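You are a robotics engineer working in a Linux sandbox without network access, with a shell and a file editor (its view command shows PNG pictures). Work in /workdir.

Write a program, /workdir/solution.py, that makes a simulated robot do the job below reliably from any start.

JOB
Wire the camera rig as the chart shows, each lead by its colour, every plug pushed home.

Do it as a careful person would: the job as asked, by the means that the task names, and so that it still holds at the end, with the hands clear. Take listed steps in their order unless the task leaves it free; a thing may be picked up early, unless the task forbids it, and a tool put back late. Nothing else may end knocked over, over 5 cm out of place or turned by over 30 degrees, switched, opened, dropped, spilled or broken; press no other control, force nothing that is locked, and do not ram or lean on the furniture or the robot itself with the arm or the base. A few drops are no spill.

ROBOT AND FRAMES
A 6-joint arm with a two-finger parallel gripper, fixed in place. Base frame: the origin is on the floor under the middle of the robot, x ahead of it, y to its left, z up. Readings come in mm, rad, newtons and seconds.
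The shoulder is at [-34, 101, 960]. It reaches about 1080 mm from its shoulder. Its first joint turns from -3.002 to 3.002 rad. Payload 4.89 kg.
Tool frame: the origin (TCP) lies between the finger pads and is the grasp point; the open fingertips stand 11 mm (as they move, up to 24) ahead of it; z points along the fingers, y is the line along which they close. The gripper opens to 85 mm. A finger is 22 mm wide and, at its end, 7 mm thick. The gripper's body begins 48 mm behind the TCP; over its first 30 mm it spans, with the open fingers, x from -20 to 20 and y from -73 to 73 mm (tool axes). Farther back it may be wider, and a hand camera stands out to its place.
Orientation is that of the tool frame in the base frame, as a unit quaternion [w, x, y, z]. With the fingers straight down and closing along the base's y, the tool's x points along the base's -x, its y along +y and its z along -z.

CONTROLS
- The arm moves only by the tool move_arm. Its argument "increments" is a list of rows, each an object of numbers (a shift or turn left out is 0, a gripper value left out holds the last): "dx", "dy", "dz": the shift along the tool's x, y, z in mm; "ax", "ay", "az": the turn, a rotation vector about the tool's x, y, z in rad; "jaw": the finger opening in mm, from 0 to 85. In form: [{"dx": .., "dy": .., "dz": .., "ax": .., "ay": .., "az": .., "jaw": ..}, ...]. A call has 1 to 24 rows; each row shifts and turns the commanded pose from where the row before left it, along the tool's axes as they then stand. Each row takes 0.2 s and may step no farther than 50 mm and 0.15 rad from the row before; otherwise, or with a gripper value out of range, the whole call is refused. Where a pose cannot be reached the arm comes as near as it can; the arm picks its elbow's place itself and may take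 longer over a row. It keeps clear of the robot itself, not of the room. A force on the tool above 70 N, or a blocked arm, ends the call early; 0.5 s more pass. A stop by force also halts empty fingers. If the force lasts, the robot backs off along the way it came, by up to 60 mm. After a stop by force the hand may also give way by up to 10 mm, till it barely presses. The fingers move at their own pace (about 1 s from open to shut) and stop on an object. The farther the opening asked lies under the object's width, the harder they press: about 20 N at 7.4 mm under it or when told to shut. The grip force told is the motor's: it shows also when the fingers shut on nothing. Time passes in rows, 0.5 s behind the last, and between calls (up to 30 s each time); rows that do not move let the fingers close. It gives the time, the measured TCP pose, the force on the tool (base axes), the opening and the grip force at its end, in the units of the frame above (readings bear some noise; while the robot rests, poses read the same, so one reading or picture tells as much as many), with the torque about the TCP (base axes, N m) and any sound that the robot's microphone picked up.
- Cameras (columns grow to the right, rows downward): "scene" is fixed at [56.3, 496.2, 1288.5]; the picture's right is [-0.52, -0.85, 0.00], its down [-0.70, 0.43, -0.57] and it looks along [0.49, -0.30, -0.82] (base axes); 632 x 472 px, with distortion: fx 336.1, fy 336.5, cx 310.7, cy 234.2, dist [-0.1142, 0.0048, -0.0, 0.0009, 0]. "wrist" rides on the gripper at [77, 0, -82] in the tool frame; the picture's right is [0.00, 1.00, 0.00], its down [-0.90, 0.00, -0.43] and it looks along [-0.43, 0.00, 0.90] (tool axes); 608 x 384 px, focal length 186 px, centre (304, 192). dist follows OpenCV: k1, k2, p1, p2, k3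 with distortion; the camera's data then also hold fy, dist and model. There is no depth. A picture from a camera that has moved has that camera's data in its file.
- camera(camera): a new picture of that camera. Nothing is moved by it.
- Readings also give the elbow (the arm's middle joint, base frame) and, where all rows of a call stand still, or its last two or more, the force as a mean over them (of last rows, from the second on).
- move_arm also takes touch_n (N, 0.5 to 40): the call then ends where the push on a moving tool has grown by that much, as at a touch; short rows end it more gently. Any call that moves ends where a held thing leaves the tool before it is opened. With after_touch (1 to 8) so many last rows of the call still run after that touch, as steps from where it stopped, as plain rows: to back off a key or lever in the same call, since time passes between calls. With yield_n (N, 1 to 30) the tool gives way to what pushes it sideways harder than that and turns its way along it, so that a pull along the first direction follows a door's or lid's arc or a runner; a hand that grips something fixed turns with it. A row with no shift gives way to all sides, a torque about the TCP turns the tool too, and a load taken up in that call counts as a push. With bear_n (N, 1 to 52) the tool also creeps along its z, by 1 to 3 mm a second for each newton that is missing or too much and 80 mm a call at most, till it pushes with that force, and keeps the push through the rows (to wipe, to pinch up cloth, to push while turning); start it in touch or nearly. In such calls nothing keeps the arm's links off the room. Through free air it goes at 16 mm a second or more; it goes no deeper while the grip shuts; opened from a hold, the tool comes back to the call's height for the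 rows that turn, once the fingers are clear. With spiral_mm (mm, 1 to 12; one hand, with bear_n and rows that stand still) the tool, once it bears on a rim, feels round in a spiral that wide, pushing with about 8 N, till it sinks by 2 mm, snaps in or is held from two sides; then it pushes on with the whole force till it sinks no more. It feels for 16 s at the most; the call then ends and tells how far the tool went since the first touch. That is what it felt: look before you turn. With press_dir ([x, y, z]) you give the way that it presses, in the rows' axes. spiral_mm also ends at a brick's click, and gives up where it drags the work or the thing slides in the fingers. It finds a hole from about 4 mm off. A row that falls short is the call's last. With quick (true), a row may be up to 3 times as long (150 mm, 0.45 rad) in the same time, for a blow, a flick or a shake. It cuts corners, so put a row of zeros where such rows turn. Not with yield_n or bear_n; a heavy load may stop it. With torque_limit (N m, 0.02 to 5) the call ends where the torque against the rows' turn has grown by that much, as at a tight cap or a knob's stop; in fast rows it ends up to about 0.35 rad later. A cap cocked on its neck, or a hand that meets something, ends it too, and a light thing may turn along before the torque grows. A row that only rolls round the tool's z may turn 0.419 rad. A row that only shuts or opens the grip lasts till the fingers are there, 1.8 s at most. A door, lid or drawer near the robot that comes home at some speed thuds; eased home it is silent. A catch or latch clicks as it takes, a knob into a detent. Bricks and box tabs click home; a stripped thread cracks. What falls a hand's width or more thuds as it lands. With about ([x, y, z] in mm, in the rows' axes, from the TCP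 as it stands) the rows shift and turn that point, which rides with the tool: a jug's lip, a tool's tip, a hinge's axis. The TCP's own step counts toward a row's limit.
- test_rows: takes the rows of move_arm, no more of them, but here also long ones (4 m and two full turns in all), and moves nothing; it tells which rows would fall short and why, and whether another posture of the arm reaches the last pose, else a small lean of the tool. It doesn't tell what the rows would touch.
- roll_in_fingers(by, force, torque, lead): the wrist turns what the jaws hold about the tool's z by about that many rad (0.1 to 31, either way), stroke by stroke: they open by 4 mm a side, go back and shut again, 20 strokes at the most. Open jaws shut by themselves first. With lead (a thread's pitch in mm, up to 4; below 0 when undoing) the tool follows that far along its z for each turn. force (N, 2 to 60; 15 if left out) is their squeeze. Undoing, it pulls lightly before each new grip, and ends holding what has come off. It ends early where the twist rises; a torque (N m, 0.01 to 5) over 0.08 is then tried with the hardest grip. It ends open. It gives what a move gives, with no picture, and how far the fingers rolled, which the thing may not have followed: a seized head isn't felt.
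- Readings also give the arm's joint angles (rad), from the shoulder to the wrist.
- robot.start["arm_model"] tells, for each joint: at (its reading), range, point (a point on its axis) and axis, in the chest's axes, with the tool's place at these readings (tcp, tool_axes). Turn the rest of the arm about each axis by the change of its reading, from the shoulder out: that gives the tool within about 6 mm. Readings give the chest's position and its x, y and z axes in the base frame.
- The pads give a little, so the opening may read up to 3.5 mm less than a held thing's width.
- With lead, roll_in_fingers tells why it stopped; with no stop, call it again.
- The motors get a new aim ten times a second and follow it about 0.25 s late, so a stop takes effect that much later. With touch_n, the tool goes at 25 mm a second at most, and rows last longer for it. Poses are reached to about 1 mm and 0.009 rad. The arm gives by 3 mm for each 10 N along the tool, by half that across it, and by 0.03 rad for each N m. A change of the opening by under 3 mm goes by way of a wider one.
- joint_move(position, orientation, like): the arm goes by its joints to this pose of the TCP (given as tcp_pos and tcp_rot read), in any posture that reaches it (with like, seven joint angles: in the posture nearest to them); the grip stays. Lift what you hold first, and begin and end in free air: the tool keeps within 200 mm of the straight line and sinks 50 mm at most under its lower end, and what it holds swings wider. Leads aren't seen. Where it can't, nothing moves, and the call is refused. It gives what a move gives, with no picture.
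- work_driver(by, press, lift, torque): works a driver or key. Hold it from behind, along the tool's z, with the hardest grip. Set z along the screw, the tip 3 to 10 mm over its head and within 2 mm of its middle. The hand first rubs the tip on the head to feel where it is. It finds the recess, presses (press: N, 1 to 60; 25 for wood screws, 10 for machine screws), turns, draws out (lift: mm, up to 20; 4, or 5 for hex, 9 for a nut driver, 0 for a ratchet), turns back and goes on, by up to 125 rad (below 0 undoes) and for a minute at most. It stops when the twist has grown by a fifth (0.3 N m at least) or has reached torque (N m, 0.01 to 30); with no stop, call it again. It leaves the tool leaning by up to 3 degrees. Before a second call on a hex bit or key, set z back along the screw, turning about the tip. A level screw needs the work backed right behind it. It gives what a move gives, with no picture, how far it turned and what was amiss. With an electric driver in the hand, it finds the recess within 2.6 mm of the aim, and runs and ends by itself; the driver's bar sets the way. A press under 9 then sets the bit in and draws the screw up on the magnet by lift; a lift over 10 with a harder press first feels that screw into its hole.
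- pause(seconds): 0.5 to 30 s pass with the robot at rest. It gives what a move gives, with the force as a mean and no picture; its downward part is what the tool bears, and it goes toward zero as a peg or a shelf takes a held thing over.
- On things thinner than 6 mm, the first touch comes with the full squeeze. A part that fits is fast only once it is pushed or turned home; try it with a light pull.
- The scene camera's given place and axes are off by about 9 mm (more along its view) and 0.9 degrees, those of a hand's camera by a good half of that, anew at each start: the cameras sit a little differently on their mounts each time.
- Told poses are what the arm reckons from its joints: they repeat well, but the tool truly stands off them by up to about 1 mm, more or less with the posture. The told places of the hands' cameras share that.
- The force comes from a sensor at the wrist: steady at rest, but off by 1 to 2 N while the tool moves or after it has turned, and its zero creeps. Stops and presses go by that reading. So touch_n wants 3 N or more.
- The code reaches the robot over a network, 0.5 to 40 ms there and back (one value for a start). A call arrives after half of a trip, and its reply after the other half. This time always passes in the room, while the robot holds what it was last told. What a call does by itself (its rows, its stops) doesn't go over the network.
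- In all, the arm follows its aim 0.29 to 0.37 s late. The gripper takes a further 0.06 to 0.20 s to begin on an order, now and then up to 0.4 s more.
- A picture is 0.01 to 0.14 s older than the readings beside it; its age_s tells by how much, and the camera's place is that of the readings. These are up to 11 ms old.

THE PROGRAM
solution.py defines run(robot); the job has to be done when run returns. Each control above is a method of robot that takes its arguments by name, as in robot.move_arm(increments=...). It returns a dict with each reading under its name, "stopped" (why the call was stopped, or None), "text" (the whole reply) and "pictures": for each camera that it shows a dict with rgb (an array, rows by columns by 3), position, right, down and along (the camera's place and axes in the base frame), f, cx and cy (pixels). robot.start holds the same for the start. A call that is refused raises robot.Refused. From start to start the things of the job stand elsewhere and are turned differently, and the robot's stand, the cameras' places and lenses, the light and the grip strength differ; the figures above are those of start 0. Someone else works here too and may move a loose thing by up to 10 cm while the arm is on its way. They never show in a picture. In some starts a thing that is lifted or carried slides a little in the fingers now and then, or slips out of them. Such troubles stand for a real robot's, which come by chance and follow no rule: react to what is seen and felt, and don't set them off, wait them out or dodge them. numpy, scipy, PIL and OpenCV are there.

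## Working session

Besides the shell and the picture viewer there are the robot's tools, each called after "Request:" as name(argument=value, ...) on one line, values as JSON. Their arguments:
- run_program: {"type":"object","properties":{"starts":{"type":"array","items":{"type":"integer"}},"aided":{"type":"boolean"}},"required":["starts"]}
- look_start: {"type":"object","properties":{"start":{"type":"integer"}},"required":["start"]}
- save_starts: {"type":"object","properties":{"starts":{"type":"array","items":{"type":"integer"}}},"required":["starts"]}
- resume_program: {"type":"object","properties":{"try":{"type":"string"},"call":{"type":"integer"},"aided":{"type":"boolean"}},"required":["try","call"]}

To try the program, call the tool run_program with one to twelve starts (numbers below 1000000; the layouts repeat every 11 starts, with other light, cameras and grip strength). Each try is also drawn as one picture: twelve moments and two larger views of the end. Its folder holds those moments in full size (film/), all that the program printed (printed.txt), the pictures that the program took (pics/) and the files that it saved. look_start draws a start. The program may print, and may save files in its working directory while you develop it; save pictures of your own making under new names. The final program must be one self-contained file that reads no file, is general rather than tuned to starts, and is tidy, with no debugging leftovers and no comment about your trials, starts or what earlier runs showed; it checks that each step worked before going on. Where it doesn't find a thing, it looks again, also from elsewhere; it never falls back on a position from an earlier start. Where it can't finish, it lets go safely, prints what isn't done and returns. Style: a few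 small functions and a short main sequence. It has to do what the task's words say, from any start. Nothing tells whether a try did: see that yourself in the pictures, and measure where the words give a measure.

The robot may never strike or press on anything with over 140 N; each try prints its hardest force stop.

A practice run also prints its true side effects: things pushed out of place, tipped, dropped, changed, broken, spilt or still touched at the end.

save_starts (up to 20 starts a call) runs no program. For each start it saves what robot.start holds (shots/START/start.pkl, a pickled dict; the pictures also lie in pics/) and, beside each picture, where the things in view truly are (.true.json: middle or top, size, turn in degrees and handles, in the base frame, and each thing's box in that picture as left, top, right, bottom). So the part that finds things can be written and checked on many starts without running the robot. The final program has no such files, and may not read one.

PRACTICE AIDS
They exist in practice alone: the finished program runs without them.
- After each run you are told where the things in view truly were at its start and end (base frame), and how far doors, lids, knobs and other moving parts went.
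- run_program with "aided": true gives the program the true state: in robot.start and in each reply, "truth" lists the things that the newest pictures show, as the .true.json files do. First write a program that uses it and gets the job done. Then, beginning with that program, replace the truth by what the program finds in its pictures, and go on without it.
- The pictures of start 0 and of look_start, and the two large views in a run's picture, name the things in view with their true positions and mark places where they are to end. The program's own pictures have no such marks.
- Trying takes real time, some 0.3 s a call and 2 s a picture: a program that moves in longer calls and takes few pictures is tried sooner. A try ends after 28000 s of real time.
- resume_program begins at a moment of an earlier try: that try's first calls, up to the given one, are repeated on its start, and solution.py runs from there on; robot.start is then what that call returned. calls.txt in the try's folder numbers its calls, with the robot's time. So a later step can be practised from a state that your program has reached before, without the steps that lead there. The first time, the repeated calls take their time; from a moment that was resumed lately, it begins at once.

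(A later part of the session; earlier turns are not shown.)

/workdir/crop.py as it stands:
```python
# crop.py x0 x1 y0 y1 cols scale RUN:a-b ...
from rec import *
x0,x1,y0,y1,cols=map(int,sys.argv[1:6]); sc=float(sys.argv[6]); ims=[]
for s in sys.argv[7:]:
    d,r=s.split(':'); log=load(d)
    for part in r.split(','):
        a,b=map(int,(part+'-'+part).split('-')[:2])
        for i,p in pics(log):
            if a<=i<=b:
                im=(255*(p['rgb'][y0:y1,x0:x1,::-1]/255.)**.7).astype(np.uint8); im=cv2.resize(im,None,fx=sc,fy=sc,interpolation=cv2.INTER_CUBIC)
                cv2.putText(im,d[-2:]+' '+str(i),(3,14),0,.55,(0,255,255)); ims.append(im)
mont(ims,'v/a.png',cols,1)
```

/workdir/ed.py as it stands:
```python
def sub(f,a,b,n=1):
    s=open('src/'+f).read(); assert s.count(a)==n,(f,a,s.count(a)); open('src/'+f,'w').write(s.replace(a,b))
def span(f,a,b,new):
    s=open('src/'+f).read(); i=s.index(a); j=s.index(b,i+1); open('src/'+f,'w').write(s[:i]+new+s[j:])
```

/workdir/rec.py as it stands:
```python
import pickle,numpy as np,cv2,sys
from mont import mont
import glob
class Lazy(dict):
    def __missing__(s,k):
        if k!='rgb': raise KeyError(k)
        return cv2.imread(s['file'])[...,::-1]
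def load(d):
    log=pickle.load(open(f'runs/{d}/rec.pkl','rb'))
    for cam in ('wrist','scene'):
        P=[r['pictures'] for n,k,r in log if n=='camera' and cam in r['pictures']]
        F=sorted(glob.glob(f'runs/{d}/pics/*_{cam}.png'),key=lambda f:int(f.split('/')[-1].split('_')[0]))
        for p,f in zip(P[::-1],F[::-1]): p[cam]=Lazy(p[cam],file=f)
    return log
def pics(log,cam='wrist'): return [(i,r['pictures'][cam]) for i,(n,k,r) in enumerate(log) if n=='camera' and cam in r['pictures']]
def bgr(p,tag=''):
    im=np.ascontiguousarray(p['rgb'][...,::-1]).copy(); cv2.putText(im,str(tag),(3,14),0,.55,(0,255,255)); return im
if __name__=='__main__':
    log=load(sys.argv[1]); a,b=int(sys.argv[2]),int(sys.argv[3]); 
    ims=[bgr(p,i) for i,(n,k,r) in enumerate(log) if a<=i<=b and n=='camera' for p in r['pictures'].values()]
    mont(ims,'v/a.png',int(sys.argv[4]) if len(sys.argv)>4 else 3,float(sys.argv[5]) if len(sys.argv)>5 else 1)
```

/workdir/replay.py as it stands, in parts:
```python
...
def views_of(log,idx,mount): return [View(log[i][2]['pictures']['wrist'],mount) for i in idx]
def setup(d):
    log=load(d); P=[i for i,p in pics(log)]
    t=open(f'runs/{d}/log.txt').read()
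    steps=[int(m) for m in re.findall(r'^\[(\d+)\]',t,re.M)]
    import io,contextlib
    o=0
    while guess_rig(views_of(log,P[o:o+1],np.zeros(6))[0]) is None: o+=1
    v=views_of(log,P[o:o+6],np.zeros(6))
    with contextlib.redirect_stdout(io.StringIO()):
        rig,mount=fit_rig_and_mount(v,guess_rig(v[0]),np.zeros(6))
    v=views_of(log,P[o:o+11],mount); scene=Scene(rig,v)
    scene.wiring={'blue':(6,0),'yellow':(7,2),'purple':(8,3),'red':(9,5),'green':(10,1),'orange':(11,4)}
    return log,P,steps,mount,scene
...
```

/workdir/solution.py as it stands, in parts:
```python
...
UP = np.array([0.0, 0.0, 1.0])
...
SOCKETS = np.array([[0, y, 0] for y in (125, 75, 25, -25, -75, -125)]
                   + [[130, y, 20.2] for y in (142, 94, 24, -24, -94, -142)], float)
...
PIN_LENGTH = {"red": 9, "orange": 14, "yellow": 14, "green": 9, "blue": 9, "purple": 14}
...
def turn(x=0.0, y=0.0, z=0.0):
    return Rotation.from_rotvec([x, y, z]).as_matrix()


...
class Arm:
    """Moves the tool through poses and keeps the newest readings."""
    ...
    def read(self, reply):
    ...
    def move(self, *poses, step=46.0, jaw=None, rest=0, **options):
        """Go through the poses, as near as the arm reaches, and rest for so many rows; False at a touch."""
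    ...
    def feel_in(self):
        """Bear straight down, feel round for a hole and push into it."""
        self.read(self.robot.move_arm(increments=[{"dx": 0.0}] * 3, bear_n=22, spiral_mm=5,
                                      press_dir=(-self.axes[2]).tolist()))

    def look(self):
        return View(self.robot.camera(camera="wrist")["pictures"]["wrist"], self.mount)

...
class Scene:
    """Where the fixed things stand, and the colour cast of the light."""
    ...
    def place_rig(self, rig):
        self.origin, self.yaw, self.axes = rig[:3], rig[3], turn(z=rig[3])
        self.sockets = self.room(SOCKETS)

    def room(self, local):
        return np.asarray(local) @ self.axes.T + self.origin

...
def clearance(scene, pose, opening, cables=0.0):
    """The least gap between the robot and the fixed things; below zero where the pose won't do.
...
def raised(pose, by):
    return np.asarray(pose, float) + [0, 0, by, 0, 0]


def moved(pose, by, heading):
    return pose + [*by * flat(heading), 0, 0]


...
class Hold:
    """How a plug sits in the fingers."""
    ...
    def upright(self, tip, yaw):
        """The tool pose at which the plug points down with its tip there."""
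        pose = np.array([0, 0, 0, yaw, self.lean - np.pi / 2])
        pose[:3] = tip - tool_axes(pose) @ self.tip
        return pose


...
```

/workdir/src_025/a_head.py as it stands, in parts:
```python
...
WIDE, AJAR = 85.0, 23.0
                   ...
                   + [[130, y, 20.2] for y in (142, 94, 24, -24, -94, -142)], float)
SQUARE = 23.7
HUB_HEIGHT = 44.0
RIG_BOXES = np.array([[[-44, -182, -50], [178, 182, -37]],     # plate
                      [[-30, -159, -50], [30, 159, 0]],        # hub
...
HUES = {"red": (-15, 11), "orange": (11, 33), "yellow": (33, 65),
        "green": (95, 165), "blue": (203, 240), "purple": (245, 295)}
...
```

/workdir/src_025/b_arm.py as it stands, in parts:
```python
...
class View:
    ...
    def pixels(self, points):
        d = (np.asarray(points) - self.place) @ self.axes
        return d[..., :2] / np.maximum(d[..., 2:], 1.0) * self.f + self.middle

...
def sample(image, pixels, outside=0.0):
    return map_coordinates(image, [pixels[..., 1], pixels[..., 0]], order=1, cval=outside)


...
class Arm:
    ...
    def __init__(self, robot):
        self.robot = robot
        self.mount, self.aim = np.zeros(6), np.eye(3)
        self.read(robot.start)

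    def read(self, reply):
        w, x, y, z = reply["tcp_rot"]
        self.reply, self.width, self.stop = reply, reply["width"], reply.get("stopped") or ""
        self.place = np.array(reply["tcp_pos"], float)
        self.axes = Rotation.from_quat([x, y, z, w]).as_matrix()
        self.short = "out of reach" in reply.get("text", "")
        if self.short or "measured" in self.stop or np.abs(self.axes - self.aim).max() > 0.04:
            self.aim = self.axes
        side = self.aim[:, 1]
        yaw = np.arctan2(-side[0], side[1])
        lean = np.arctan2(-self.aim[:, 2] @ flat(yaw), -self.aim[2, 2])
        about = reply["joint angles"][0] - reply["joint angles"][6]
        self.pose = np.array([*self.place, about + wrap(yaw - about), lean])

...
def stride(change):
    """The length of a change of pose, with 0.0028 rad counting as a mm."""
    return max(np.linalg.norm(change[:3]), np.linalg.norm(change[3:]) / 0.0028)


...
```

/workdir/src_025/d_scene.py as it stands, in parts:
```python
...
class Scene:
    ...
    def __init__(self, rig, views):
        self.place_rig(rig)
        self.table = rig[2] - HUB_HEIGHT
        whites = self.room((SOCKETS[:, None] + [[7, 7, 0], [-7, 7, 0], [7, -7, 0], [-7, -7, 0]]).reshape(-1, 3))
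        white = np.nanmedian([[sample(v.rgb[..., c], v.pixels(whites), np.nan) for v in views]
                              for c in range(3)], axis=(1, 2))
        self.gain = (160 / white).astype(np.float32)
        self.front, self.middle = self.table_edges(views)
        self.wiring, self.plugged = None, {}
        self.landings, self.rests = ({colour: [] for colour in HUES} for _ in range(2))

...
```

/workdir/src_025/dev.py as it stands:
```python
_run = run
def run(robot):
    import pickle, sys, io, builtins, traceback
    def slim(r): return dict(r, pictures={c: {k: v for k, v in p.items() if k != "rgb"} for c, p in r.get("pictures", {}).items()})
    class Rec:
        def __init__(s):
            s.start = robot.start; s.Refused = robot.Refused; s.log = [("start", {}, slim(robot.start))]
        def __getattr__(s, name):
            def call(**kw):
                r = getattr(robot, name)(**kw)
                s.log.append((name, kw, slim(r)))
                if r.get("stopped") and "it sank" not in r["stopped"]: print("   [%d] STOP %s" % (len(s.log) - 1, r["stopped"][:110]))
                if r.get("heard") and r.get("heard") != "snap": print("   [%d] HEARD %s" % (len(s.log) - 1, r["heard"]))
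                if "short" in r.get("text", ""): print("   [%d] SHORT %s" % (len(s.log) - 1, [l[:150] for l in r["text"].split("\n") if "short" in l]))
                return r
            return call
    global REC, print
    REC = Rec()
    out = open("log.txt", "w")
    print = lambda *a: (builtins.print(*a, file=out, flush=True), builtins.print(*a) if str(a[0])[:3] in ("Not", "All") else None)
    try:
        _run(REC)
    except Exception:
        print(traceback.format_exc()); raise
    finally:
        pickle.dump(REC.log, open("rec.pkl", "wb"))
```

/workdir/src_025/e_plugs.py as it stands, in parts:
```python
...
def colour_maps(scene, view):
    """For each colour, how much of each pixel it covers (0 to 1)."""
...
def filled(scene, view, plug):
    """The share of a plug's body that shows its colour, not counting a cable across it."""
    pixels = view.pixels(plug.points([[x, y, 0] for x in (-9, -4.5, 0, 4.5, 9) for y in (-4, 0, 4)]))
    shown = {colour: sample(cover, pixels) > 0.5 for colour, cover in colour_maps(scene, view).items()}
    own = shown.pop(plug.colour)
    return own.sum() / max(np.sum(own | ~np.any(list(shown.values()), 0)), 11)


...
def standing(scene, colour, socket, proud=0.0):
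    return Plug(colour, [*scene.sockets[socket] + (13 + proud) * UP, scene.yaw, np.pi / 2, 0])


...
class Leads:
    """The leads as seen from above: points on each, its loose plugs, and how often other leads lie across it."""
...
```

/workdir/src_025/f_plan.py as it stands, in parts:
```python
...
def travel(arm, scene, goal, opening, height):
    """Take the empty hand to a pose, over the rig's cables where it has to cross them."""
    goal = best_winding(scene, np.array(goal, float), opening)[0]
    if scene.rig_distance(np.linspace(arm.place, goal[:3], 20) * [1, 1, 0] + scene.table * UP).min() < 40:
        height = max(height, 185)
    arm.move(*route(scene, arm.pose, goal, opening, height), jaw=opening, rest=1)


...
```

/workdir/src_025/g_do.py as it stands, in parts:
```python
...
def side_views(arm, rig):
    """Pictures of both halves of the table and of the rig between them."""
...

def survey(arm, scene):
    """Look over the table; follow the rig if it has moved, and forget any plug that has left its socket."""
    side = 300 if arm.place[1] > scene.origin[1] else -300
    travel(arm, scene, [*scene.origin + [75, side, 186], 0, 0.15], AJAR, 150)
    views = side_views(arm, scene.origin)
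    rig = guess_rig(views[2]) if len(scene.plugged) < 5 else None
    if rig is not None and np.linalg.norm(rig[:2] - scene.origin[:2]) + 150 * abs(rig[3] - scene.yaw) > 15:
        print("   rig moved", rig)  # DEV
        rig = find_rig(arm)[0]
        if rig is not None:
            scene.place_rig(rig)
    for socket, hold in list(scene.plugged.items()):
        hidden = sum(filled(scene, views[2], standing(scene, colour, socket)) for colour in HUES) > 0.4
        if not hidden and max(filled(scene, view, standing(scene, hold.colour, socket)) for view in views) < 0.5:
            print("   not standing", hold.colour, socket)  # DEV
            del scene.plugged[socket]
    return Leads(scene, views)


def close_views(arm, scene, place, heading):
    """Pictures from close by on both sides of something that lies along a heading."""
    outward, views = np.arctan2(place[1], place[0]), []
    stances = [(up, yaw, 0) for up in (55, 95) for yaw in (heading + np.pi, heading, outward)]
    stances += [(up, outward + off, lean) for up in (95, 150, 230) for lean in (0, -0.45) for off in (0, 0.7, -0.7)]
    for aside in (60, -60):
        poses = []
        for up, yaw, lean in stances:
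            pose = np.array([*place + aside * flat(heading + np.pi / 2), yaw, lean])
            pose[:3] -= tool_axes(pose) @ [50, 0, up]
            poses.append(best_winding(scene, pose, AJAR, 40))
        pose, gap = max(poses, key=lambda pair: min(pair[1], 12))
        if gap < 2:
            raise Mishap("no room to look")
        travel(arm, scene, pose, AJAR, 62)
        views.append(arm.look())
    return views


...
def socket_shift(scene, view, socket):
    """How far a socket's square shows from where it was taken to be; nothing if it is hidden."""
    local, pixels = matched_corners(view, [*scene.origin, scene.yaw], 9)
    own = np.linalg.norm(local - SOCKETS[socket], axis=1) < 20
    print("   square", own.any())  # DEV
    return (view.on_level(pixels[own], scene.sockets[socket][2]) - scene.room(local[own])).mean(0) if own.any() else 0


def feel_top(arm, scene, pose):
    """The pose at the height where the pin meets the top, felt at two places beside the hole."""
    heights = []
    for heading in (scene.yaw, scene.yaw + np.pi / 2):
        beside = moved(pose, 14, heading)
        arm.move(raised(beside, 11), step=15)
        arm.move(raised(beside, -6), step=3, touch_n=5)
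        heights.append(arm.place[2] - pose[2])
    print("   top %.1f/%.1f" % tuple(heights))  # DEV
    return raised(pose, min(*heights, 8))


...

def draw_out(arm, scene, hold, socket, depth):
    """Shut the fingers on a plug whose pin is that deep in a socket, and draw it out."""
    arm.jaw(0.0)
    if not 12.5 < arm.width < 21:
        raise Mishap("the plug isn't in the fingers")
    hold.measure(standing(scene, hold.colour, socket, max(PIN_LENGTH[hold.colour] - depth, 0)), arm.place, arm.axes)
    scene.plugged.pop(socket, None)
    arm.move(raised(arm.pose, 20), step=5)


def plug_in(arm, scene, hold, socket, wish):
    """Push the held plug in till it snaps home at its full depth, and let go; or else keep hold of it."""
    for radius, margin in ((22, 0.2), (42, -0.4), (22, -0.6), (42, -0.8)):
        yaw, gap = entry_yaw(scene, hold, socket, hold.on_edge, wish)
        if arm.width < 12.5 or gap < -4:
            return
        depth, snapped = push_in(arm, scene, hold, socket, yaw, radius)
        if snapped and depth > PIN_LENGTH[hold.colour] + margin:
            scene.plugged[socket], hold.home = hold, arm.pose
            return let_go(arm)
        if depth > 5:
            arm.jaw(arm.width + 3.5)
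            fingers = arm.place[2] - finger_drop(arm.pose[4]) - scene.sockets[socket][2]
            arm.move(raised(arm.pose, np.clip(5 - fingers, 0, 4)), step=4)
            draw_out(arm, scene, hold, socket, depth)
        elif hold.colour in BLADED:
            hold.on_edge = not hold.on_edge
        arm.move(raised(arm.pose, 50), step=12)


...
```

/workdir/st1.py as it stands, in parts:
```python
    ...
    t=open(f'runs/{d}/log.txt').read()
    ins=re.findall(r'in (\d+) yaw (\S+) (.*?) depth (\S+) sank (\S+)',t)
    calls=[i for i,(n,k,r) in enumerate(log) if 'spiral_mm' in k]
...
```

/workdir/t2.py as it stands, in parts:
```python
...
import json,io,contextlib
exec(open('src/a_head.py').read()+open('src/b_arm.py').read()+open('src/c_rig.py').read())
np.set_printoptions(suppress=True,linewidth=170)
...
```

```bash
cd /workdir; cat > mkx.py <<'E'
# mkx.py RUN call : experiment that goes on with the held plug from that call (the picture from aloft)
from replay import *
d,c=sys.argv[1],int(sys.argv[2]); log,P,steps,mount,scene=setup(d)
t=open(f'runs/{d}/log.txt').read()
s0=max(s for s in steps if s<c); st=t[t.index('[%d]'%s0):]
plugged=eval(st[st.index('s [')+2:st.index('\n')]); m=re.search(r'in (\d+) yaw (\S+)',st); socket,yaw=int(m[1]),float(m[2])
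colour=[k for k,v in scene.wiring.items() if socket in v][0]
j=min(i for i in P if i>c); r=log[j-1][2]; w,x,y,z=r['tcp_rot']; A=Rotation.from_quat([x,y,z,w]).as_matrix()
tip=A.T@(scene.sockets[socket]+32*UP-r['tcp_pos'])*[1,0,1]; pin=A.T@-UP; place=tip-(13+PIN_LENGTH[colour])*pin
open('x_case.py','w').write(f'''
def run(robot):
    np.set_printoptions(suppress=True, precision=1, linewidth=200)
    arm = Arm(robot); arm.mount = np.array({mount.tolist()})
    scene = Scene.__new__(Scene); scene.place_rig(np.array({[*scene.origin.tolist(),float(scene.yaw)]}))
    scene.table, scene.gain, scene.front, scene.middle = {scene.table}, np.array({scene.gain.tolist()}, np.float32), {scene.front}, {scene.middle}
    scene.wiring, scene.plugged = {scene.wiring}, dict.fromkeys({plugged})
    hold = Hold.__new__(Hold); hold.colour, hold.on_edge, hold.reversed = "{colour}", {abs(yaw)>1}, False
    hold.place, hold.tip, hold.lean = np.array({place.tolist()}), np.array({tip.tolist()}), {np.arctan2(pin[2],abs(pin[0]))}
    plug_in(arm, scene, hold, {socket}, {yaw})
    arm.look()
    arm.move(raised(arm.pose, 80), [*scene.origin + [75, 0, 186], 0, 0], rest=1)
    arm.look()
''')
print(colour,socket,yaw,plugged,tip,place)
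E
python - <<'E'
from ed import *
span('g_do.py','def feel_top','def draw_out','''def feel_top(arm, scene, pose, places):
    """The pose at the height where the pin meets the top, felt at places beside the hole."""
    heights = []
    for place in places:
        beside = pose + [*scene.axes @ [*place, 0], 0, 0]
        arm.move(raised(beside, 11), step=15)
        arm.move(raised(beside, -6), step=3, touch_n=5)
        heights.append(arm.place[2] - pose[2])
    print("   top %.1f/%.1f" % tuple(heights))  # DEV
    return raised(pose, min(*heights, 8))


def sweep(arm, scene, pose, radius):
    """Push cables away from a socket with the pin: across the hole towards the back, once round it and in again."""
    pose, ring = raised(pose, 1.3), []
    for heading in scene.yaw + np.arange(15) * np.pi / 6:
        free = (r for r in range(radius, 14, -4) if clearance(scene, moved(pose, r, heading), 14) > 1)
        ring.append(moved(pose, next(free, 14), heading))
    arm.move(raised(arm.pose, 2.5), step=8)
    arm.look()  # DEV
    arm.move(pose, moved(pose, 50, scene.yaw), step=8, touch_n=7)  # DEV
    arm.look()  # DEV
    if not arm.move(pose, step=8, touch_n=7):
        print("   sweep stopped")  # DEV
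        arm.move(raised(arm.pose, 8), raised(pose, 8), raised(pose, 3), step=8)


def push_in(arm, scene, hold, socket, yaw, radius):
    """Clear a socket and push the held plug into it; how deep the pin went, and whether it snapped."""
    way = SOCKETS[socket] + [[-23, 0, 70], [-23, 0, 32]]
    arm.move(*(hold.upright(tip, yaw) for tip in scene.room(way)), step=20, rest=1)
    pose = hold.upright(scene.sockets[socket] + socket_shift(scene, arm.look(), socket), yaw)
    pose = feel_top(arm, scene, pose, ((-16, 12), (-23, 0)))
    sweep(arm, scene, pose, radius)
    arm.look()  # DEV
    arm.feel_in()
    sank = -arm.reply.get("the tool went since the first touch", [0, 0, 0])[2]  # DEV
    print("   in %d yaw %.2f" % (socket, yaw - scene.yaw), arm.reply.get("heard"), "depth %.1f sank %.1f" % (pose[2] - arm.place[2], sank), (arm.place - pose[:3])[:2], arm.width)  # DEV
    return pose[2] - arm.place[2], "snap" in str(arm.reply.get("heard"))


''')
E
python mkx.py 025_start58 200; cat src/[a-z]_*.py x_case.py src/dev.py > solution.py
```

```text
purple 3 0.0 [5, 8, 9] [17.73  0.   45.4 ] [-0.99  0.03 25.94]
```

Request:
resume_program(try="025_start58", call=200, aided=true)

```text
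start 58: the program ran to its end; ended at 391 s after 18 calls; force stops 0; side effects: none; picture: runs/026_start58/film.png
truly, at the start (base frame, mm): blue lead middle [737.0, -197.0, 743.0]; blue plug middle [631.0, -257.0, 747.0], turned 70.0 degrees; blue plug middle [618.0, -220.0, 747.0], turned -71.0 degrees; green lead middle [700.0, 292.0, 743.0]; green plug middle [605.0, 217.0, 747.0], turned -93.0 degrees; green plug middle [602.0, 257.0, 747.0], turned -154.0 degrees; yellow lead middle [764.0, -341.0, 743.0]; yellow plug middle [644.0, -374.0, 747.0], turned -14.0 degrees; yellow plug middle [640.0, -334.0, 747.0], turned -25.0 degrees; purple lead middle [875.0, 438.0, 743.0]; purple plug middle [762.0, 488.0, 747.0], turned -53.0 degrees; purple plug middle [784.0, 522.0, 747.0], turned -64.0 degrees; orange lead middle [795.0, 311.0, 743.0]; orange plug middle [675.0, 339.0, 747.0], turned -22.0 degrees; orange plug middle [691.0, 376.0, 747.0], turned -19.0 degrees; red lead middle [730.0, -128.0, 743.0]
truly, at the end (base frame, mm): blue lead middle [741.0, -224.0, 743.0]; blue plug middle [627.0, -259.0, 747.0], turned 33.0 degrees; blue plug middle [617.0, -221.0, 747.0], turned 165.0 degrees; green lead middle [700.0, 292.0, 743.0]; green plug middle [605.0, 217.0, 747.0], turned -92.0 degrees; green plug middle [602.0, 257.0, 747.0], turned 118.0 degrees; yellow lead middle [764.0, -341.0, 743.0]; yellow plug middle [644.0, -374.0, 747.0], turned -14.0 degrees; yellow plug middle [640.0, -334.0, 747.0], turned -25.0 degrees; purple lead middle [793.0, 20.0, 844.0]; purple plug middle [828.0, 101.0, 816.0], turned -22.0 degrees; purple plug middle [698.0, 52.0, 796.0], turned -90.0 degrees; orange lead middle [795.0, 311.0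, 743.0]; orange plug middle [675.0, 339.0, 747.0], turned -20.0 degrees; orange plug middle [691.0, 376.0, 747.0], turned -40.0 degrees; red lead middle [742.0, 41.0, 821.0]
```

```bash
cd /workdir; cat runs/026_start58/log.txt; python crop.py 170 440 40 260 4 1.7 026_start58:0-99
```

```text
   square False
   [4] STOP stopped in row 6: the force on the tool changed by as much as was asked; the commanded pose now lies on the ro
   [6] STOP stopped in row 6: the force on the tool changed by as much as was asked; the commanded pose now lies on the ro
   top 0.8/0.8
   in 3 yaw 0.00 snap depth 14.5 sank 6.4 [-1.5  0. ] 14.0
```

View /workdir/v/a.png

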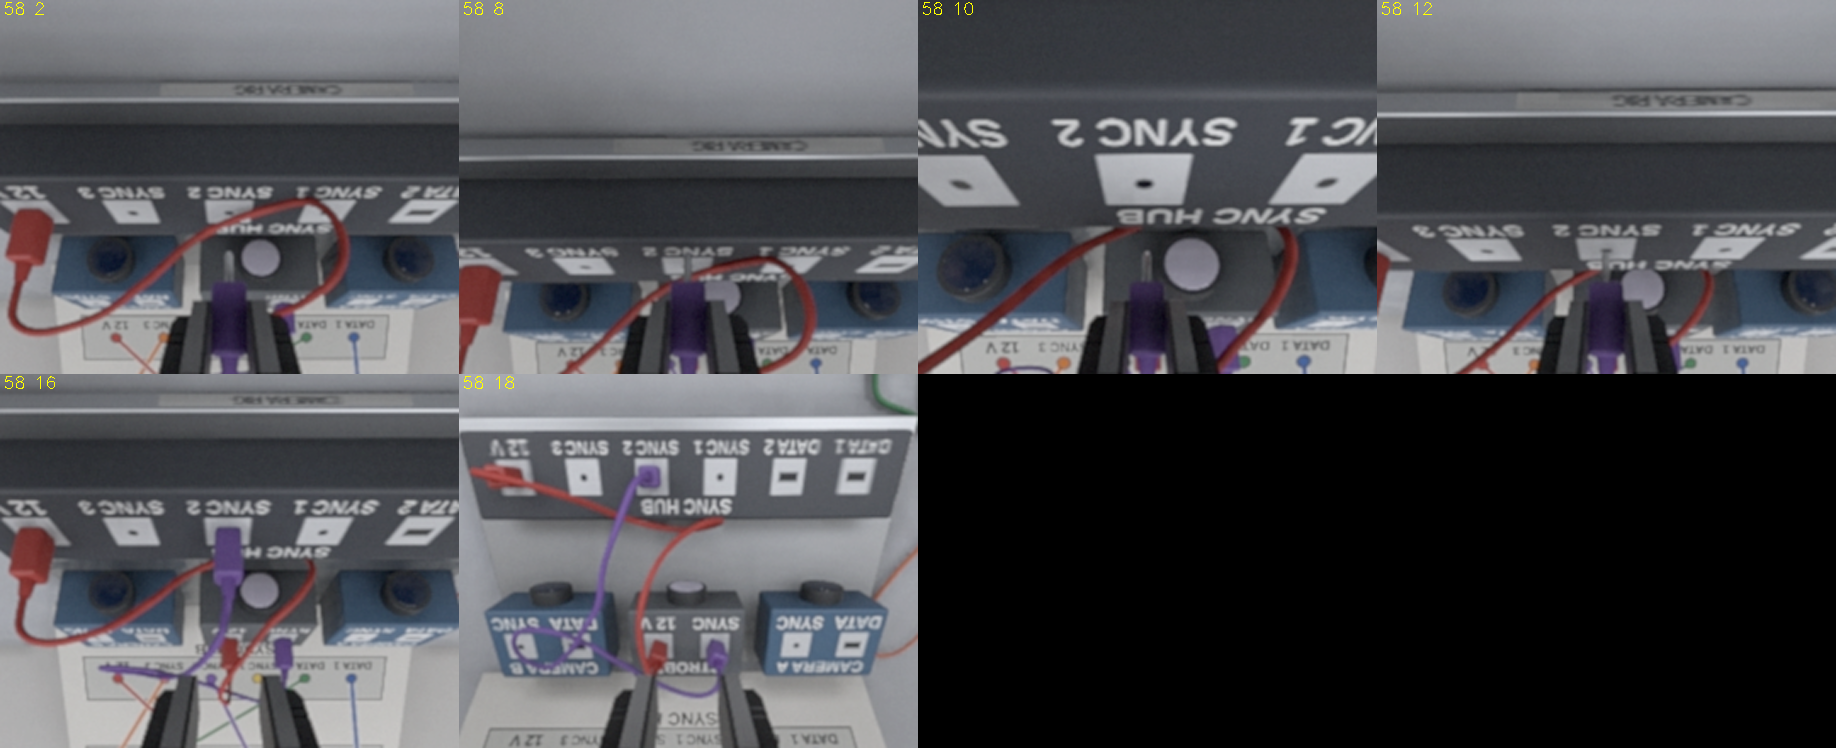

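```bash
cd /workdir; python - <<'E'
from ed import *
span('g_do.py','def feel_top','def draw_out','''def comb_way(scene, pose, heading):
    """Poses that take the pin from before a socket across it, and round the top behind it as far as there is room."""
    def point(ahead, aside):
        shift = np.array([*turn(z=heading) @ [ahead, aside, 0], 0, 0])
        parts = (part for part in np.arange(1, 0.3, -0.1) if clearance(scene, pose + part * shift, 14) > 1)
        return pose + next(parts, 0.3) * shift

    return [point(*place) for place in ((-22, 0), (0, 0), (4, 19), (50, 8), (50, -8), (4, -19), (0, 0))]


def feel_top(arm, poses):
    """How far above these poses the pin meets the top; the lowest counts, since a cable may lie there."""
    heights = []
    for pose in poses:
        arm.move(raised(pose, 11), step=15)
        arm.move(raised(pose, -6), step=3, touch_n=5)
        heights.append(arm.place[2] - pose[2])
    print("   top %.1f/%.1f" % tuple(heights))  # DEV
    return min(*heights, 8)


def push_in(arm, scene, hold, socket, yaw, heading):
    """Comb cables off a socket along a heading and push the held plug in; how deep it went, and whether it snapped."""
    pose = hold.upright(scene.sockets[socket], yaw)
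    start = comb_way(scene, raised(pose, 1), heading)[0]
    arm.move(raised(start, 70), raised(start, 32), step=20, rest=1)
    pose[:3] += socket_shift(scene, arm.look(), socket)
    pose[2] += feel_top(arm, [moved(pose, 14, heading + 2.2), moved(pose, -max(stride(start - pose), 14), heading)])
    way = comb_way(scene, raised(pose, 1.3), heading)
    arm.move(raised(arm.pose, 2), step=8)
    arm.move(*way[1:4], step=8, touch_n=7)
    arm.look()  # DEV
    if not arm.move(*way[-3 if not arm.stop else -1:], step=8, touch_n=7):
        print("   sweep stopped")  # DEV
        arm.move(raised(arm.pose, 8), raised(pose, 8), raised(pose, 3), step=8)
    arm.look()  # DEV
    arm.feel_in()
    sank = -arm.reply.get("the tool went since the first touch", [0, 0, 0])[2]  # DEV
    print("   in %d yaw %.2f" % (socket, yaw - scene.yaw), arm.reply.get("heard"), "depth %.1f sank %.1f" % (pose[2] - arm.place[2], sank), (arm.place - pose[:3])[:2], arm.width)  # DEV
    return pose[2] - arm.place[2], "snap" in arm.heard


''')
sub('g_do.py','''    for radius, margin in ((22, 0.2), (42, -0.4), (22, -0.6), (42, -0.8)):
''','''    inwards = scene.yaw + np.pi * (socket > 5)
    for heading, margin in ((inwards, 0.2), (inwards + np.pi, 0.5), (inwards, 0.8), (inwards + np.pi, 1.2)):
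''')
sub('g_do.py','push_in(arm, scene, hold, socket, yaw, radius)\n        if snapped and depth > PIN_LENGTH[hold.colour] + margin:','push_in(arm, scene, hold, socket, yaw, heading)\n        if snapped and depth > PIN_LENGTH[hold.colour] - margin:')
sub('b_arm.py','''        self.short = "out of reach" in reply.get("text", "")
''','''        self.short, self.heard = "out of reach" in reply.get("text", ""), str(reply.get("heard"))
        self.pops += self.heard.count("pop")
''')
sub('b_arm.py','self.mount, self.aim = np.zeros(6), np.eye(3)','self.mount, self.aim, self.pops = np.zeros(6), np.eye(3), 0')
sub('g_do.py','''    scene.plugged.pop(socket, None)
    arm.move(raised(arm.pose, 20), step=5)
''','''    scene.plugged.pop(socket, None)
    before = arm.pops
    arm.move(raised(arm.pose, 20), step=5)
    arm.pops = max(before, arm.pops - 1)
''')
E
python mkx.py 025_start49 496; cat src/[a-z]_*.py x_case.py src/dev.py > solution.py; python cl.py 025_start49 492 497 blue 60| cut -c1-120
```

```text
blue 6 -1.57 [1, 2, 3, 5, 7, 8, 9, 10] [ 8.07 -0.   42.83] [-5.18 -0.01 25.27]
492 mov 24 [ 585  174 1332] 0.14 -0.55 w14.0 [ 3  1 -5]  ((602, 177, 1312), 8, 6)
493 mov 24 [ 571  561 1210] 1.50 -0.55 w14.0 [ 4  2 -6]  ((573, 577, 1191), 85, 6) ((588, 554, 853), -56, 14)
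494 mov 7 [ 572  560 1210] 1.50 -0.55 w14.0 [ 4  1 -6]  ((574, 577, 1191), 85, 6) ((574, 591, 849), -59, 7)
495 cam 0 [ 572  560 1210] 1.50 -0.55 w14.0 [ 4  1 -6]  ((574, 577, 1191), 85, 6) ((574, 591, 849), -59, 7)
496 mov 11 [ 594  488 1085] 1.50 -0.55 w14.0 [ 4  1 -6]  ((596, 505, 1066), 85, 6)
497 mov 24 [ 630  414 1009] 0.17 -0.60 w14.0 [ 3  1 -5]  ((648, 417, 990), 10, 3)
```

Request:
resume_program(try="025_start49", call=496, aided=true)

```text
start 49: the program ran to its end; ended at 1029 s after 19 calls; force stops 0; side effects: none; picture: runs/027_start49/film.png
truly, at the start (base frame, mm): blue lead middle [809.0, -195.0, 743.0]; blue plug middle [688.0, -185.0, 747.0], turned -30.0 degrees; blue plug middle [698.0, -146.0, 747.0], turned -67.0 degrees; green lead middle [821.0, 408.0, 743.0]; green plug middle [699.0, 388.0, 747.0], turned 172.0 degrees; green plug middle [703.0, 429.0, 747.0], turned 3.0 degrees; yellow lead middle [669.0, -239.0, 743.0]; yellow plug middle [562.0, -294.0, 747.0], turned -5.0 degrees; yellow plug middle [545.0, -258.0, 747.0], turned -140.0 degrees; purple lead middle [633.0, 403.0, 743.0]; purple plug middle [509.0, 414.0, 747.0], turned 174.0 degrees; purple plug middle [520.0, 452.0, 747.0], turned -26.0 degrees; orange lead middle [705.0, 558.0, 743.0]; orange plug middle [611.0, 477.0, 747.0], turned 11.0 degrees; orange plug middle [590.0, 511.0, 747.0], turned 0.0 degrees; red lead middle [695.0, -57.0, 743.0]
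truly, at the end (base frame, mm): blue lead middle [694.0, 374.0, 778.0]; blue plug middle [676.0, 303.0, 818.0], turned -87.0 degrees; blue plug middle [616.0, 545.0, 749.0], turned -148.0 degrees; green lead middle [607.0, 107.0, 832.0]; green plug middle [552.0, 224.0, 800.0], turned -86.0 degrees; green plug middle [694.0, 68.0, 819.0], turned -86.0 degrees; yellow lead middle [642.0, 260.0, 826.0]; yellow plug middle [555.0, 176.0, 796.0], turned 164.0 degrees; yellow plug middle [680.0, 255.0, 816.0], turned -18.0 degrees; purple lead middle [632.0, 88.0, 829.0]; purple plug middle [559.0, 126.0, 796.0], turned -20.0 degrees; purple plug middle [685.0, 185.0, 816.0], turned -108.0 degrees; orange lead middle [705.0, 558.0, 743.0]; orange plug middle [611.0, 476.0, 747.0], turned -1.0 degrees; orange plug middle [590.0, 511.0, 747.0], turned 170.0 degrees; red lead middle [638.0, 50.0, 813.0]
```

```bash
cd /workdir; cat runs/027_start49/log.txt | cut -c1-100; python crop.py 170 440 40 260 4 1.7 027_start49:0-99
```

```text
   square False
   [6] STOP stopped in row 6: the force on the tool changed by as much as was asked; the commanded p
   [8] STOP stopped in row 6: the force on the tool changed by as much as was asked; the commanded p
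   top 1.7/1.4
   in 6 yaw -1.57 snap depth 9.6 sank 6.1 [0.9 1.5] 14.0
```

View /workdir/v/a.png

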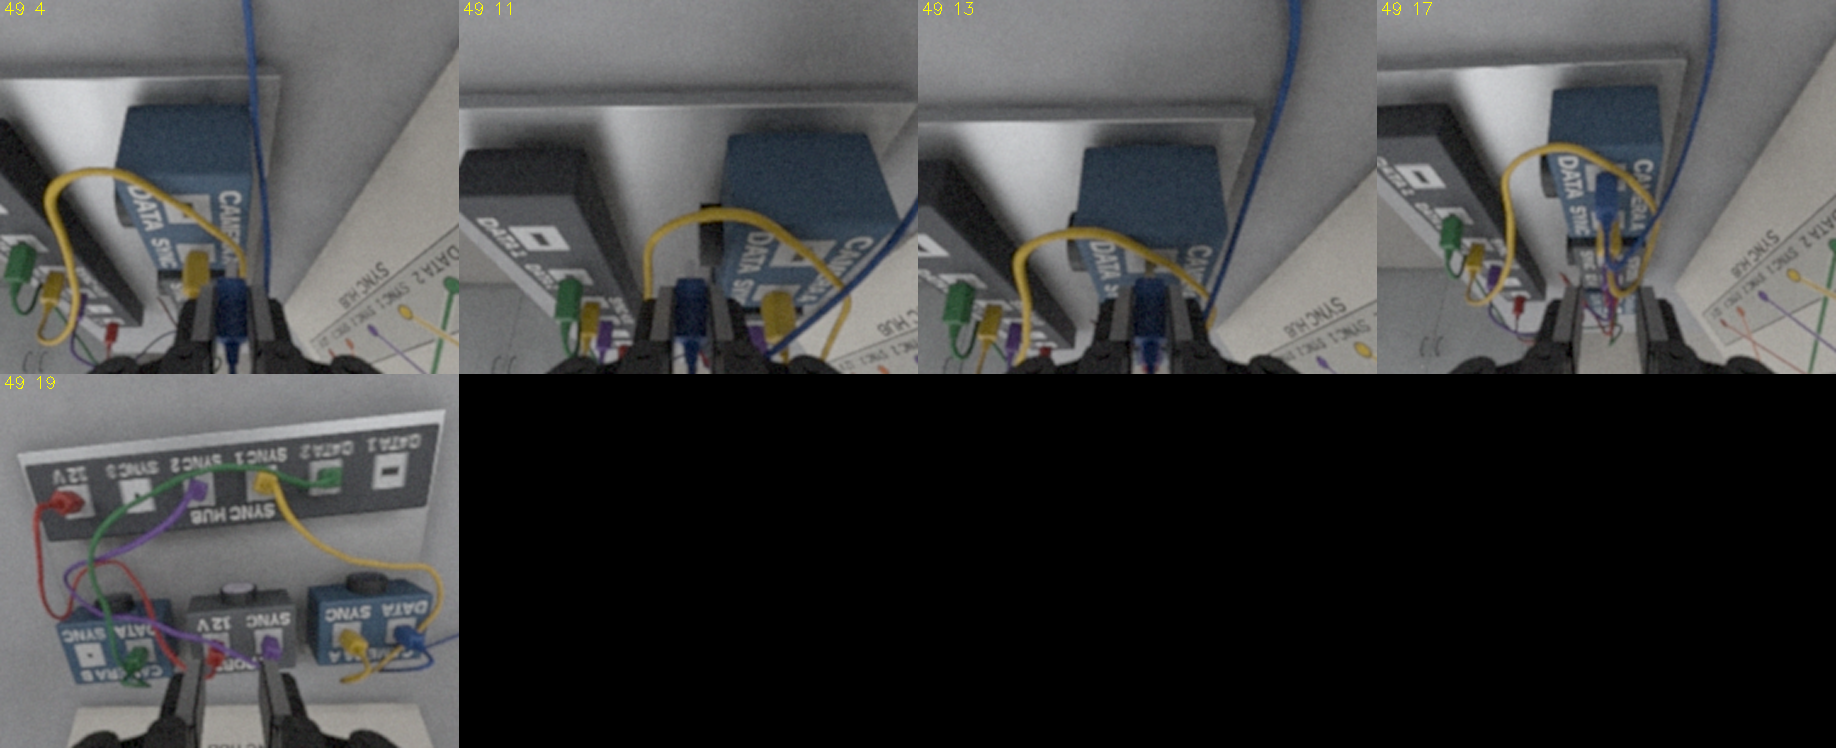

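```bash
cd /workdir; python - <<'E'
from ed import *
span('g_do.py','def survey','def close_views','''def follow_rig(scene, view):
    """Put the rig where its white squares and the plugs in it show now, if that is clearly not where it stood."""
    grey = np.log(view.rgb.min(2) + 10)
    white = np.clip(2.5 * (cv2.GaussianBlur(grey, (0, 0), 3) - cv2.GaussianBlur(grey, (0, 0), 9)), 0, 1)
    marks = [(cv2.GaussianBlur(colour_maps(scene, view)[scene.plugged[k].colour], (0, 0), 2.5), socket + 13 * UP)
             if k in scene.plugged else (white, socket) for k, socket in enumerate(SOCKETS)]

    def match(places, yaw):
        return np.mean([sample(image, view.pixels(places + turn(z=yaw) @ mark)) for image, mark in marks], 0)

    rig = [*scene.origin, scene.yaw]
    for step in (5.0, 0.5):
        places = rig[:3] + step * np.array([[x, y, 0] for x in range(-22, 23) for y in range(-22, 23)])
        yaws = rig[3] + step / 200 * np.arange(-20, 21)
        scores = np.array([match(places, yaw) for yaw in yaws])
        turned, shifted = np.unravel_index(scores.argmax(), scores.shape)
        rig = np.array([*places[shifted], yaws[turned]])
    if scores.max() > max(1.4 * match(scene.origin[None], scene.yaw)[0], 0.45):
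        print("   rig moved", rig)  # DEV
        scene.place_rig(rig)
    return scores.max(), match(scene.origin[None], scene.yaw)[0], rig  # DEV


def survey(arm, scene):
    """Look over the table; follow the rig if it has moved, and forget any plug that has left its socket."""
    side = 300 if arm.place[1] > scene.origin[1] else -300
    travel(arm, scene, [*scene.origin + [75, side, 186], 0, 0.15], AJAR, 150)
    views = side_views(arm, scene.origin)
    follow_rig(scene, views[2])
    for socket, hold in list(scene.plugged.items()):
        shown = max(filled(scene, view, standing(scene, hold.colour, socket)) for view in views)
        covered = sum(filled(scene, views[2], standing(scene, colour, socket)) for colour in HUES)
        if shown < 0.5 and covered < (0.6 if arm.pops else 0.1):
            print("   not standing", hold.colour, socket)  # DEV
            del scene.plugged[socket]
    arm.pops = 0
    return Leads(scene, views)


''')
E
cat > t30.py <<'E'
from replay import *
class H: pass
for d in sys.argv[1:]:
    log,P,steps,mount,scene=setup(d); t=open(f'runs/{d}/log.txt').read(); rig0=np.array([*scene.origin,scene.yaw]); out=[]; prev=[]
    for s,pl in re.findall(r'^\[(\d+)\] \S+ (.*)',t,re.M):
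        s=int(s); pl=eval(pl)
        if s>1190: break
        use=sorted(set(pl)|set(prev)); prev=pl
        scene.plugged={}
        for k in use: h=H(); h.colour=[c for c,v in scene.wiring.items() if k in v][0]; scene.plugged[k]=h
        v=views_of(log,[i for i in P if i<s][-5:],mount); scene.place_rig(rig0)
        best,cur,rig=follow_rig(scene,v[2]); e=np.linalg.norm(rig[:2]-rig0[:2])+150*abs(rig[3]-rig0[3])
        o='%.2f/%.2f:%.0f'%(best,cur,e)
        for k,h in scene.plugged.items():
            sh=max(filled(scene,w,standing(scene,h.colour,k)) for w in v); cov=sum(filled(scene,v[2],standing(scene,c,k)) for c in HUES)
            if sh<.6: o+=' <%d %s s%.2f c%.2f%s>'%(s,k,sh,cov,'' if k in pl else ' GONE')
        out.append(o)
    print(d,' '.join(out))
E
time python t30.py 025_start58 025_start49 025_start69 025_start62 024_start43 024_start38 024_start40
```

```text
   rig moved [690.8   70.95 784.29   0.01]
   rig moved [690.8   79.95 784.29   0.  ]
   rig moved [691.3   70.95 784.29   0.01]
   rig moved [702.8   79.95 784.29  -0.01]
   rig moved [702.3   72.95 784.29  -0.01]
   rig moved [702.8   79.95 784.29  -0.01]
   rig moved [702.3   80.45 784.29  -0.01]
   rig moved [657.8  135.45 784.29  -0.34]
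025_start58 0.89/0.89:9 0.87/0.87:8 0.84/0.84:9 0.83/0.83:9 0.81/0.81:8 0.79/0.56:8 0.75/0.75:9 0.78/0.78:8 0.73/0.61:7 0.76/0.66:8 0.77/0.71:6 0.73/0.72:4 <547 3 s0.20 c0.38 GONE> 0.80/0.80:1 0.83/0.83:3 0.79/0.77:5 <720 1 s0.00 c0.00 GONE> 0.80/0.74:11 0.70/0.68:9 <934 2 s0.36 c0.00 GONE> 0.73/0.73:1 0.73/0.70:7 0.78/0.78:0 0.80/0.80:1 0.79/0.77:4 0.82/0.81:3 0.71/0.71:122 <1184 1 s0.45 c0.69 GONE>
   rig moved [550.   146.99 784.05   0.09]
025_start49 0.92/0.66:8 0.89/0.89:9 0.89/0.68:10 0.87/0.68:9 0.86/0.68:10 0.85/0.67:9 0.86/0.68:10 0.86/0.68:8 0.85/0.76:6 0.83/0.74:7 0.76/0.70:7 0.77/0.75:5 0.81/0.81:1 0.81/0.81:1 0.64/0.64:1 <740 1 s0.00 c0.00 GONE> 0.72/0.71:1 <785 5 s0.00 c0.00 GONE> 0.77/0.76:1
   rig moved [690.99  72.   783.62   0.01]
   rig moved [690.99  81.5  783.62   0.  ]
   rig moved [702.49  73.   783.62  -0.01]
   rig moved [702.99  82.   783.62  -0.01]
   rig moved [692.49  72.5  783.62   0.02]
   rig moved [692.49  72.5  783.62   0.02]
   rig moved [702.49  79.5  783.62  -0.02]
   rig moved [702.99  80.5  783.62  -0.01]
025_start69 0.89/0.89:9 0.88/0.88:8 0.81/0.81:8 0.82/0.82:9 0.80/0.80:9 0.78/0.78:9 0.63/0.49:10 <365 9 s0.00 c0.00 GONE> 0.70/0.70:8 <399 5 s0.00 c0.00 GONE> 0.76/0.76:8 0.79/0.59:9 0.80/0.64:8 0.78/0.72:8 0.78/0.73:9 0.76/0.75:7 0.81/0.80:8 0.88/0.88:0
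   rig moved [611.19 189.48 784.03  -0.01]
   rig moved [611.69 190.48 784.03  -0.01]
   rig moved [623.19 199.98 784.03  -0.04]
   rig moved [622.19 199.48 784.03  -0.06]
025_start62 0.85/0.85:10 0.82/0.82:9 0.77/0.77:11 0.83/0.83:12 0.80/0.57:12 0.81/0.60:12 0.79/0.60:11 0.80/0.61:10 0.80/0.68:10 0.79/0.68:10 0.79/0.68:10 0.79/0.68:10 0.76/0.67:9 0.74/0.72:9 0.77/0.76:2
   rig moved [710.44  70.56 782.76  -0.06]
   rig moved [709.94  62.06 782.76  -0.05]
   rig moved [710.94  70.56 782.76  -0.05]
   rig moved [710.44  62.56 782.76  -0.05]
   rig moved [709.94  64.56 782.76  -0.06]
   rig moved [722.44  71.06 782.76  -0.07]
024_start43 0.92/0.92:8 0.92/0.92:9 0.85/0.85:8 0.86/0.86:8 0.80/0.80:7 0.81/0.81:9 0.80/0.60:7 0.80/0.65:6 0.78/0.71:8 0.83/0.77:8 0.81/0.74:5 <520 2 s0.47 c1.00> 0.84/0.80:4 0.83/0.83:1
   rig moved [549.24 155.13 783.55   0.08]
   rig moved [561.24 148.13 783.55   0.07]
   rig moved [549.24 154.13 783.55   0.08]
   rig moved [561.24 150.13 783.55   0.06]
   rig moved [549.74 148.13 783.55   0.09]
024_start38 0.91/0.91:8 0.87/0.87:7 0.87/0.87:8 0.85/0.85:8 0.85/0.85:9 0.86/0.64:8 0.83/0.70:11 0.76/0.61:11 0.74/0.62:7 0.72/0.61:11 0.71/0.62:10 0.72/0.68:4 0.77/0.75:3
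   rig moved [611.35 199.4  783.53  -0.02]
   rig moved [610.85 198.4  783.53  -0.02]
   rig moved [611.85 190.9  783.53  -0.01]
   rig moved [613.35 190.4  783.53   0.01]
024_start40 0.93/0.93:8 0.91/0.91:8 0.89/0.89:9 0.92/0.92:11 0.88/0.70:9 0.87/0.67:10 0.87/0.73:9 0.85/0.72:10 0.83/0.67:8 0.83/0.66:9 0.79/0.69:9 0.78/0.68:9 0.79/0.69:9 0.79/0.69:9 0.79/0.69:10 0.79/0.69:9 0.77/0.75:8 0.82/0.81:2
real	2m7.069s
user	1m59.166s
sys	0m1.355s
```

```bash
cd /workdir; python - <<'E'
from ed import *
span('g_do.py','def follow_rig','def survey','''def follow_rig(scene, view):
    """Put the rig where its white squares and the plugs in it show now, if that is clearly not where it stood."""
    white = np.clip((view.rgb * scene.gain).min(2) / 50 - 1.4, 0, 1)
    marks = [(colour_maps(scene, view)[hold.colour], SOCKETS[[k]] + 13 * UP) for k, hold in scene.plugged.items()]
    marks += [(white, SOCKETS[k] + WHITE_SPOTS) for k in range(12) if k not in scene.plugged]
    marks += [(1 - white, (SOCKETS[[k]] + SOCKETS[k + 1]) / 2) for k in (0, 1, 2, 3, 4, 6, 8, 10)]
    marks = [(cv2.GaussianBlur(image, (0, 0), 1.5), spots) for image, spots in marks]

    def match(places, yaw):
        return np.mean([sample(image, view.pixels(places[:, None] + spots @ turn(z=yaw).T)).mean(1)
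                        for image, spots in marks], 0)

    place, yaw = scene.origin, scene.yaw
    for step, count in ((6.0, 18), (1.0, 5)):
        steps = step * np.arange(-count, count + 1)
        places, yaws = place + [[x, y, 0] for x in steps for y in steps], yaw + steps / 200
        scores = np.array([match(places, yaw) for yaw in yaws])
        place, yaw = places[scores.max(0).argmax()], yaws[scores.max(1).argmax()]
    if scores.max() > max(match(scene.origin[None], scene.yaw)[0] + 0.15, 0.7):
        print("   rig moved", place, yaw)  # DEV
        scene.place_rig(np.array([*place, yaw]))
    return scores.max(), match(scene.origin[None], scene.yaw)[0], np.array([*place, yaw])  # DEV


''')
sub('a_head.py','SQUARE = 23.7\n','SQUARE = 23.7\nWHITE_SPOTS = np.array([[x, y, 0] for x in (-7, 7) for y in (-7, 7)])\n')
sub('d_scene.py','(SOCKETS[:, None] + [[7, 7, 0], [-7, 7, 0], [7, -7, 0], [-7, -7, 0]])','(SOCKETS[:, None] + WHITE_SPOTS)')
E
time python t30.py 025_start58 025_start49 025_start69 025_start62 024_start43 024_start38 024_start40
```

```text
   rig moved [662.3  134.95 784.29] -0.33490637287488995
025_start58 0.98/0.98:0 0.98/0.98:0 0.97/0.97:1 0.97/0.97:1 0.94/0.94:0 0.94/0.94:0 0.89/0.89:1 0.90/0.89:4 0.89/0.88:6 0.91/0.90:4 0.86/0.86:2 0.90/0.89:7 <547 3 s0.20 c0.38 GONE> 0.92/0.91:3 0.94/0.93:4 0.88/0.87:2 <720 1 s0.00 c0.00 GONE> 0.93/0.92:3 0.91/0.87:3 <934 2 s0.36 c0.00 GONE> 0.89/0.88:2 0.88/0.88:4 0.91/0.91:2 0.92/0.91:3 0.93/0.91:5 0.95/0.95:2 0.89/0.89:119 <1184 1 s0.55 c1.00 GONE>
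025_start49 0.98/0.98:0 0.96/0.96:0 0.98/0.98:0 0.97/0.97:0 0.96/0.96:1 0.96/0.96:1 0.96/0.96:1 0.95/0.95:1 0.95/0.94:2 0.94/0.94:1 0.92/0.92:2 0.94/0.94:2 0.93/0.92:2 0.93/0.92:1 0.81/0.80:3 <740 1 s0.00 c0.00 GONE> 0.86/0.85:2 <785 5 s0.00 c0.00 GONE> 0.89/0.88:2
025_start69 0.98/0.98:0 0.97/0.97:0 0.97/0.97:1 0.96/0.96:0 0.92/0.92:1 0.92/0.91:1 0.87/0.87:1 <365 9 s0.00 c0.00 GONE> 0.88/0.88:0 <399 5 s0.00 c0.00 GONE> 0.94/0.94:0 0.94/0.94:1 0.94/0.94:1 0.94/0.94:1 0.93/0.93:1 0.93/0.93:1 0.95/0.95:1 0.94/0.94:3
025_start62 0.98/0.98:0 0.97/0.97:0 0.96/0.96:0 0.96/0.96:1 0.94/0.94:2 0.94/0.94:2 0.95/0.95:0 0.95/0.95:2 0.91/0.91:1 0.93/0.92:1 0.91/0.91:3 0.91/0.91:2 0.92/0.91:4 0.91/0.90:4 0.89/0.88:3
024_start43 0.98/0.98:0 0.97/0.97:0 0.96/0.96:0 0.97/0.97:0 0.96/0.96:0 0.96/0.96:2 0.95/0.95:1 0.95/0.95:1 0.94/0.94:1 0.94/0.94:1 0.89/0.87:5 <520 2 s0.47 c1.00> 0.91/0.90:3 0.93/0.91:4
024_start38 0.98/0.98:0 0.97/0.97:0 0.96/0.96:0 0.97/0.97:0 0.95/0.95:2 0.95/0.95:0 0.94/0.94:0 0.93/0.89:6 0.91/0.89:5 0.91/0.87:6 0.89/0.86:6 0.90/0.86:5 0.90/0.85:5
024_start40 0.97/0.97:0 0.98/0.98:0 0.97/0.97:0 0.96/0.96:0 0.95/0.95:2 0.96/0.96:2 0.96/0.96:0 0.95/0.95:1 0.92/0.92:1 0.92/0.92:3 0.92/0.90:3 0.92/0.90:2 0.92/0.90:3 0.92/0.90:2 0.92/0.90:3 0.92/0.90:3 0.92/0.90:3 0.93/0.91:4
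real	2m16.129s
user	2m4.540s
sys	0m1.178s
```

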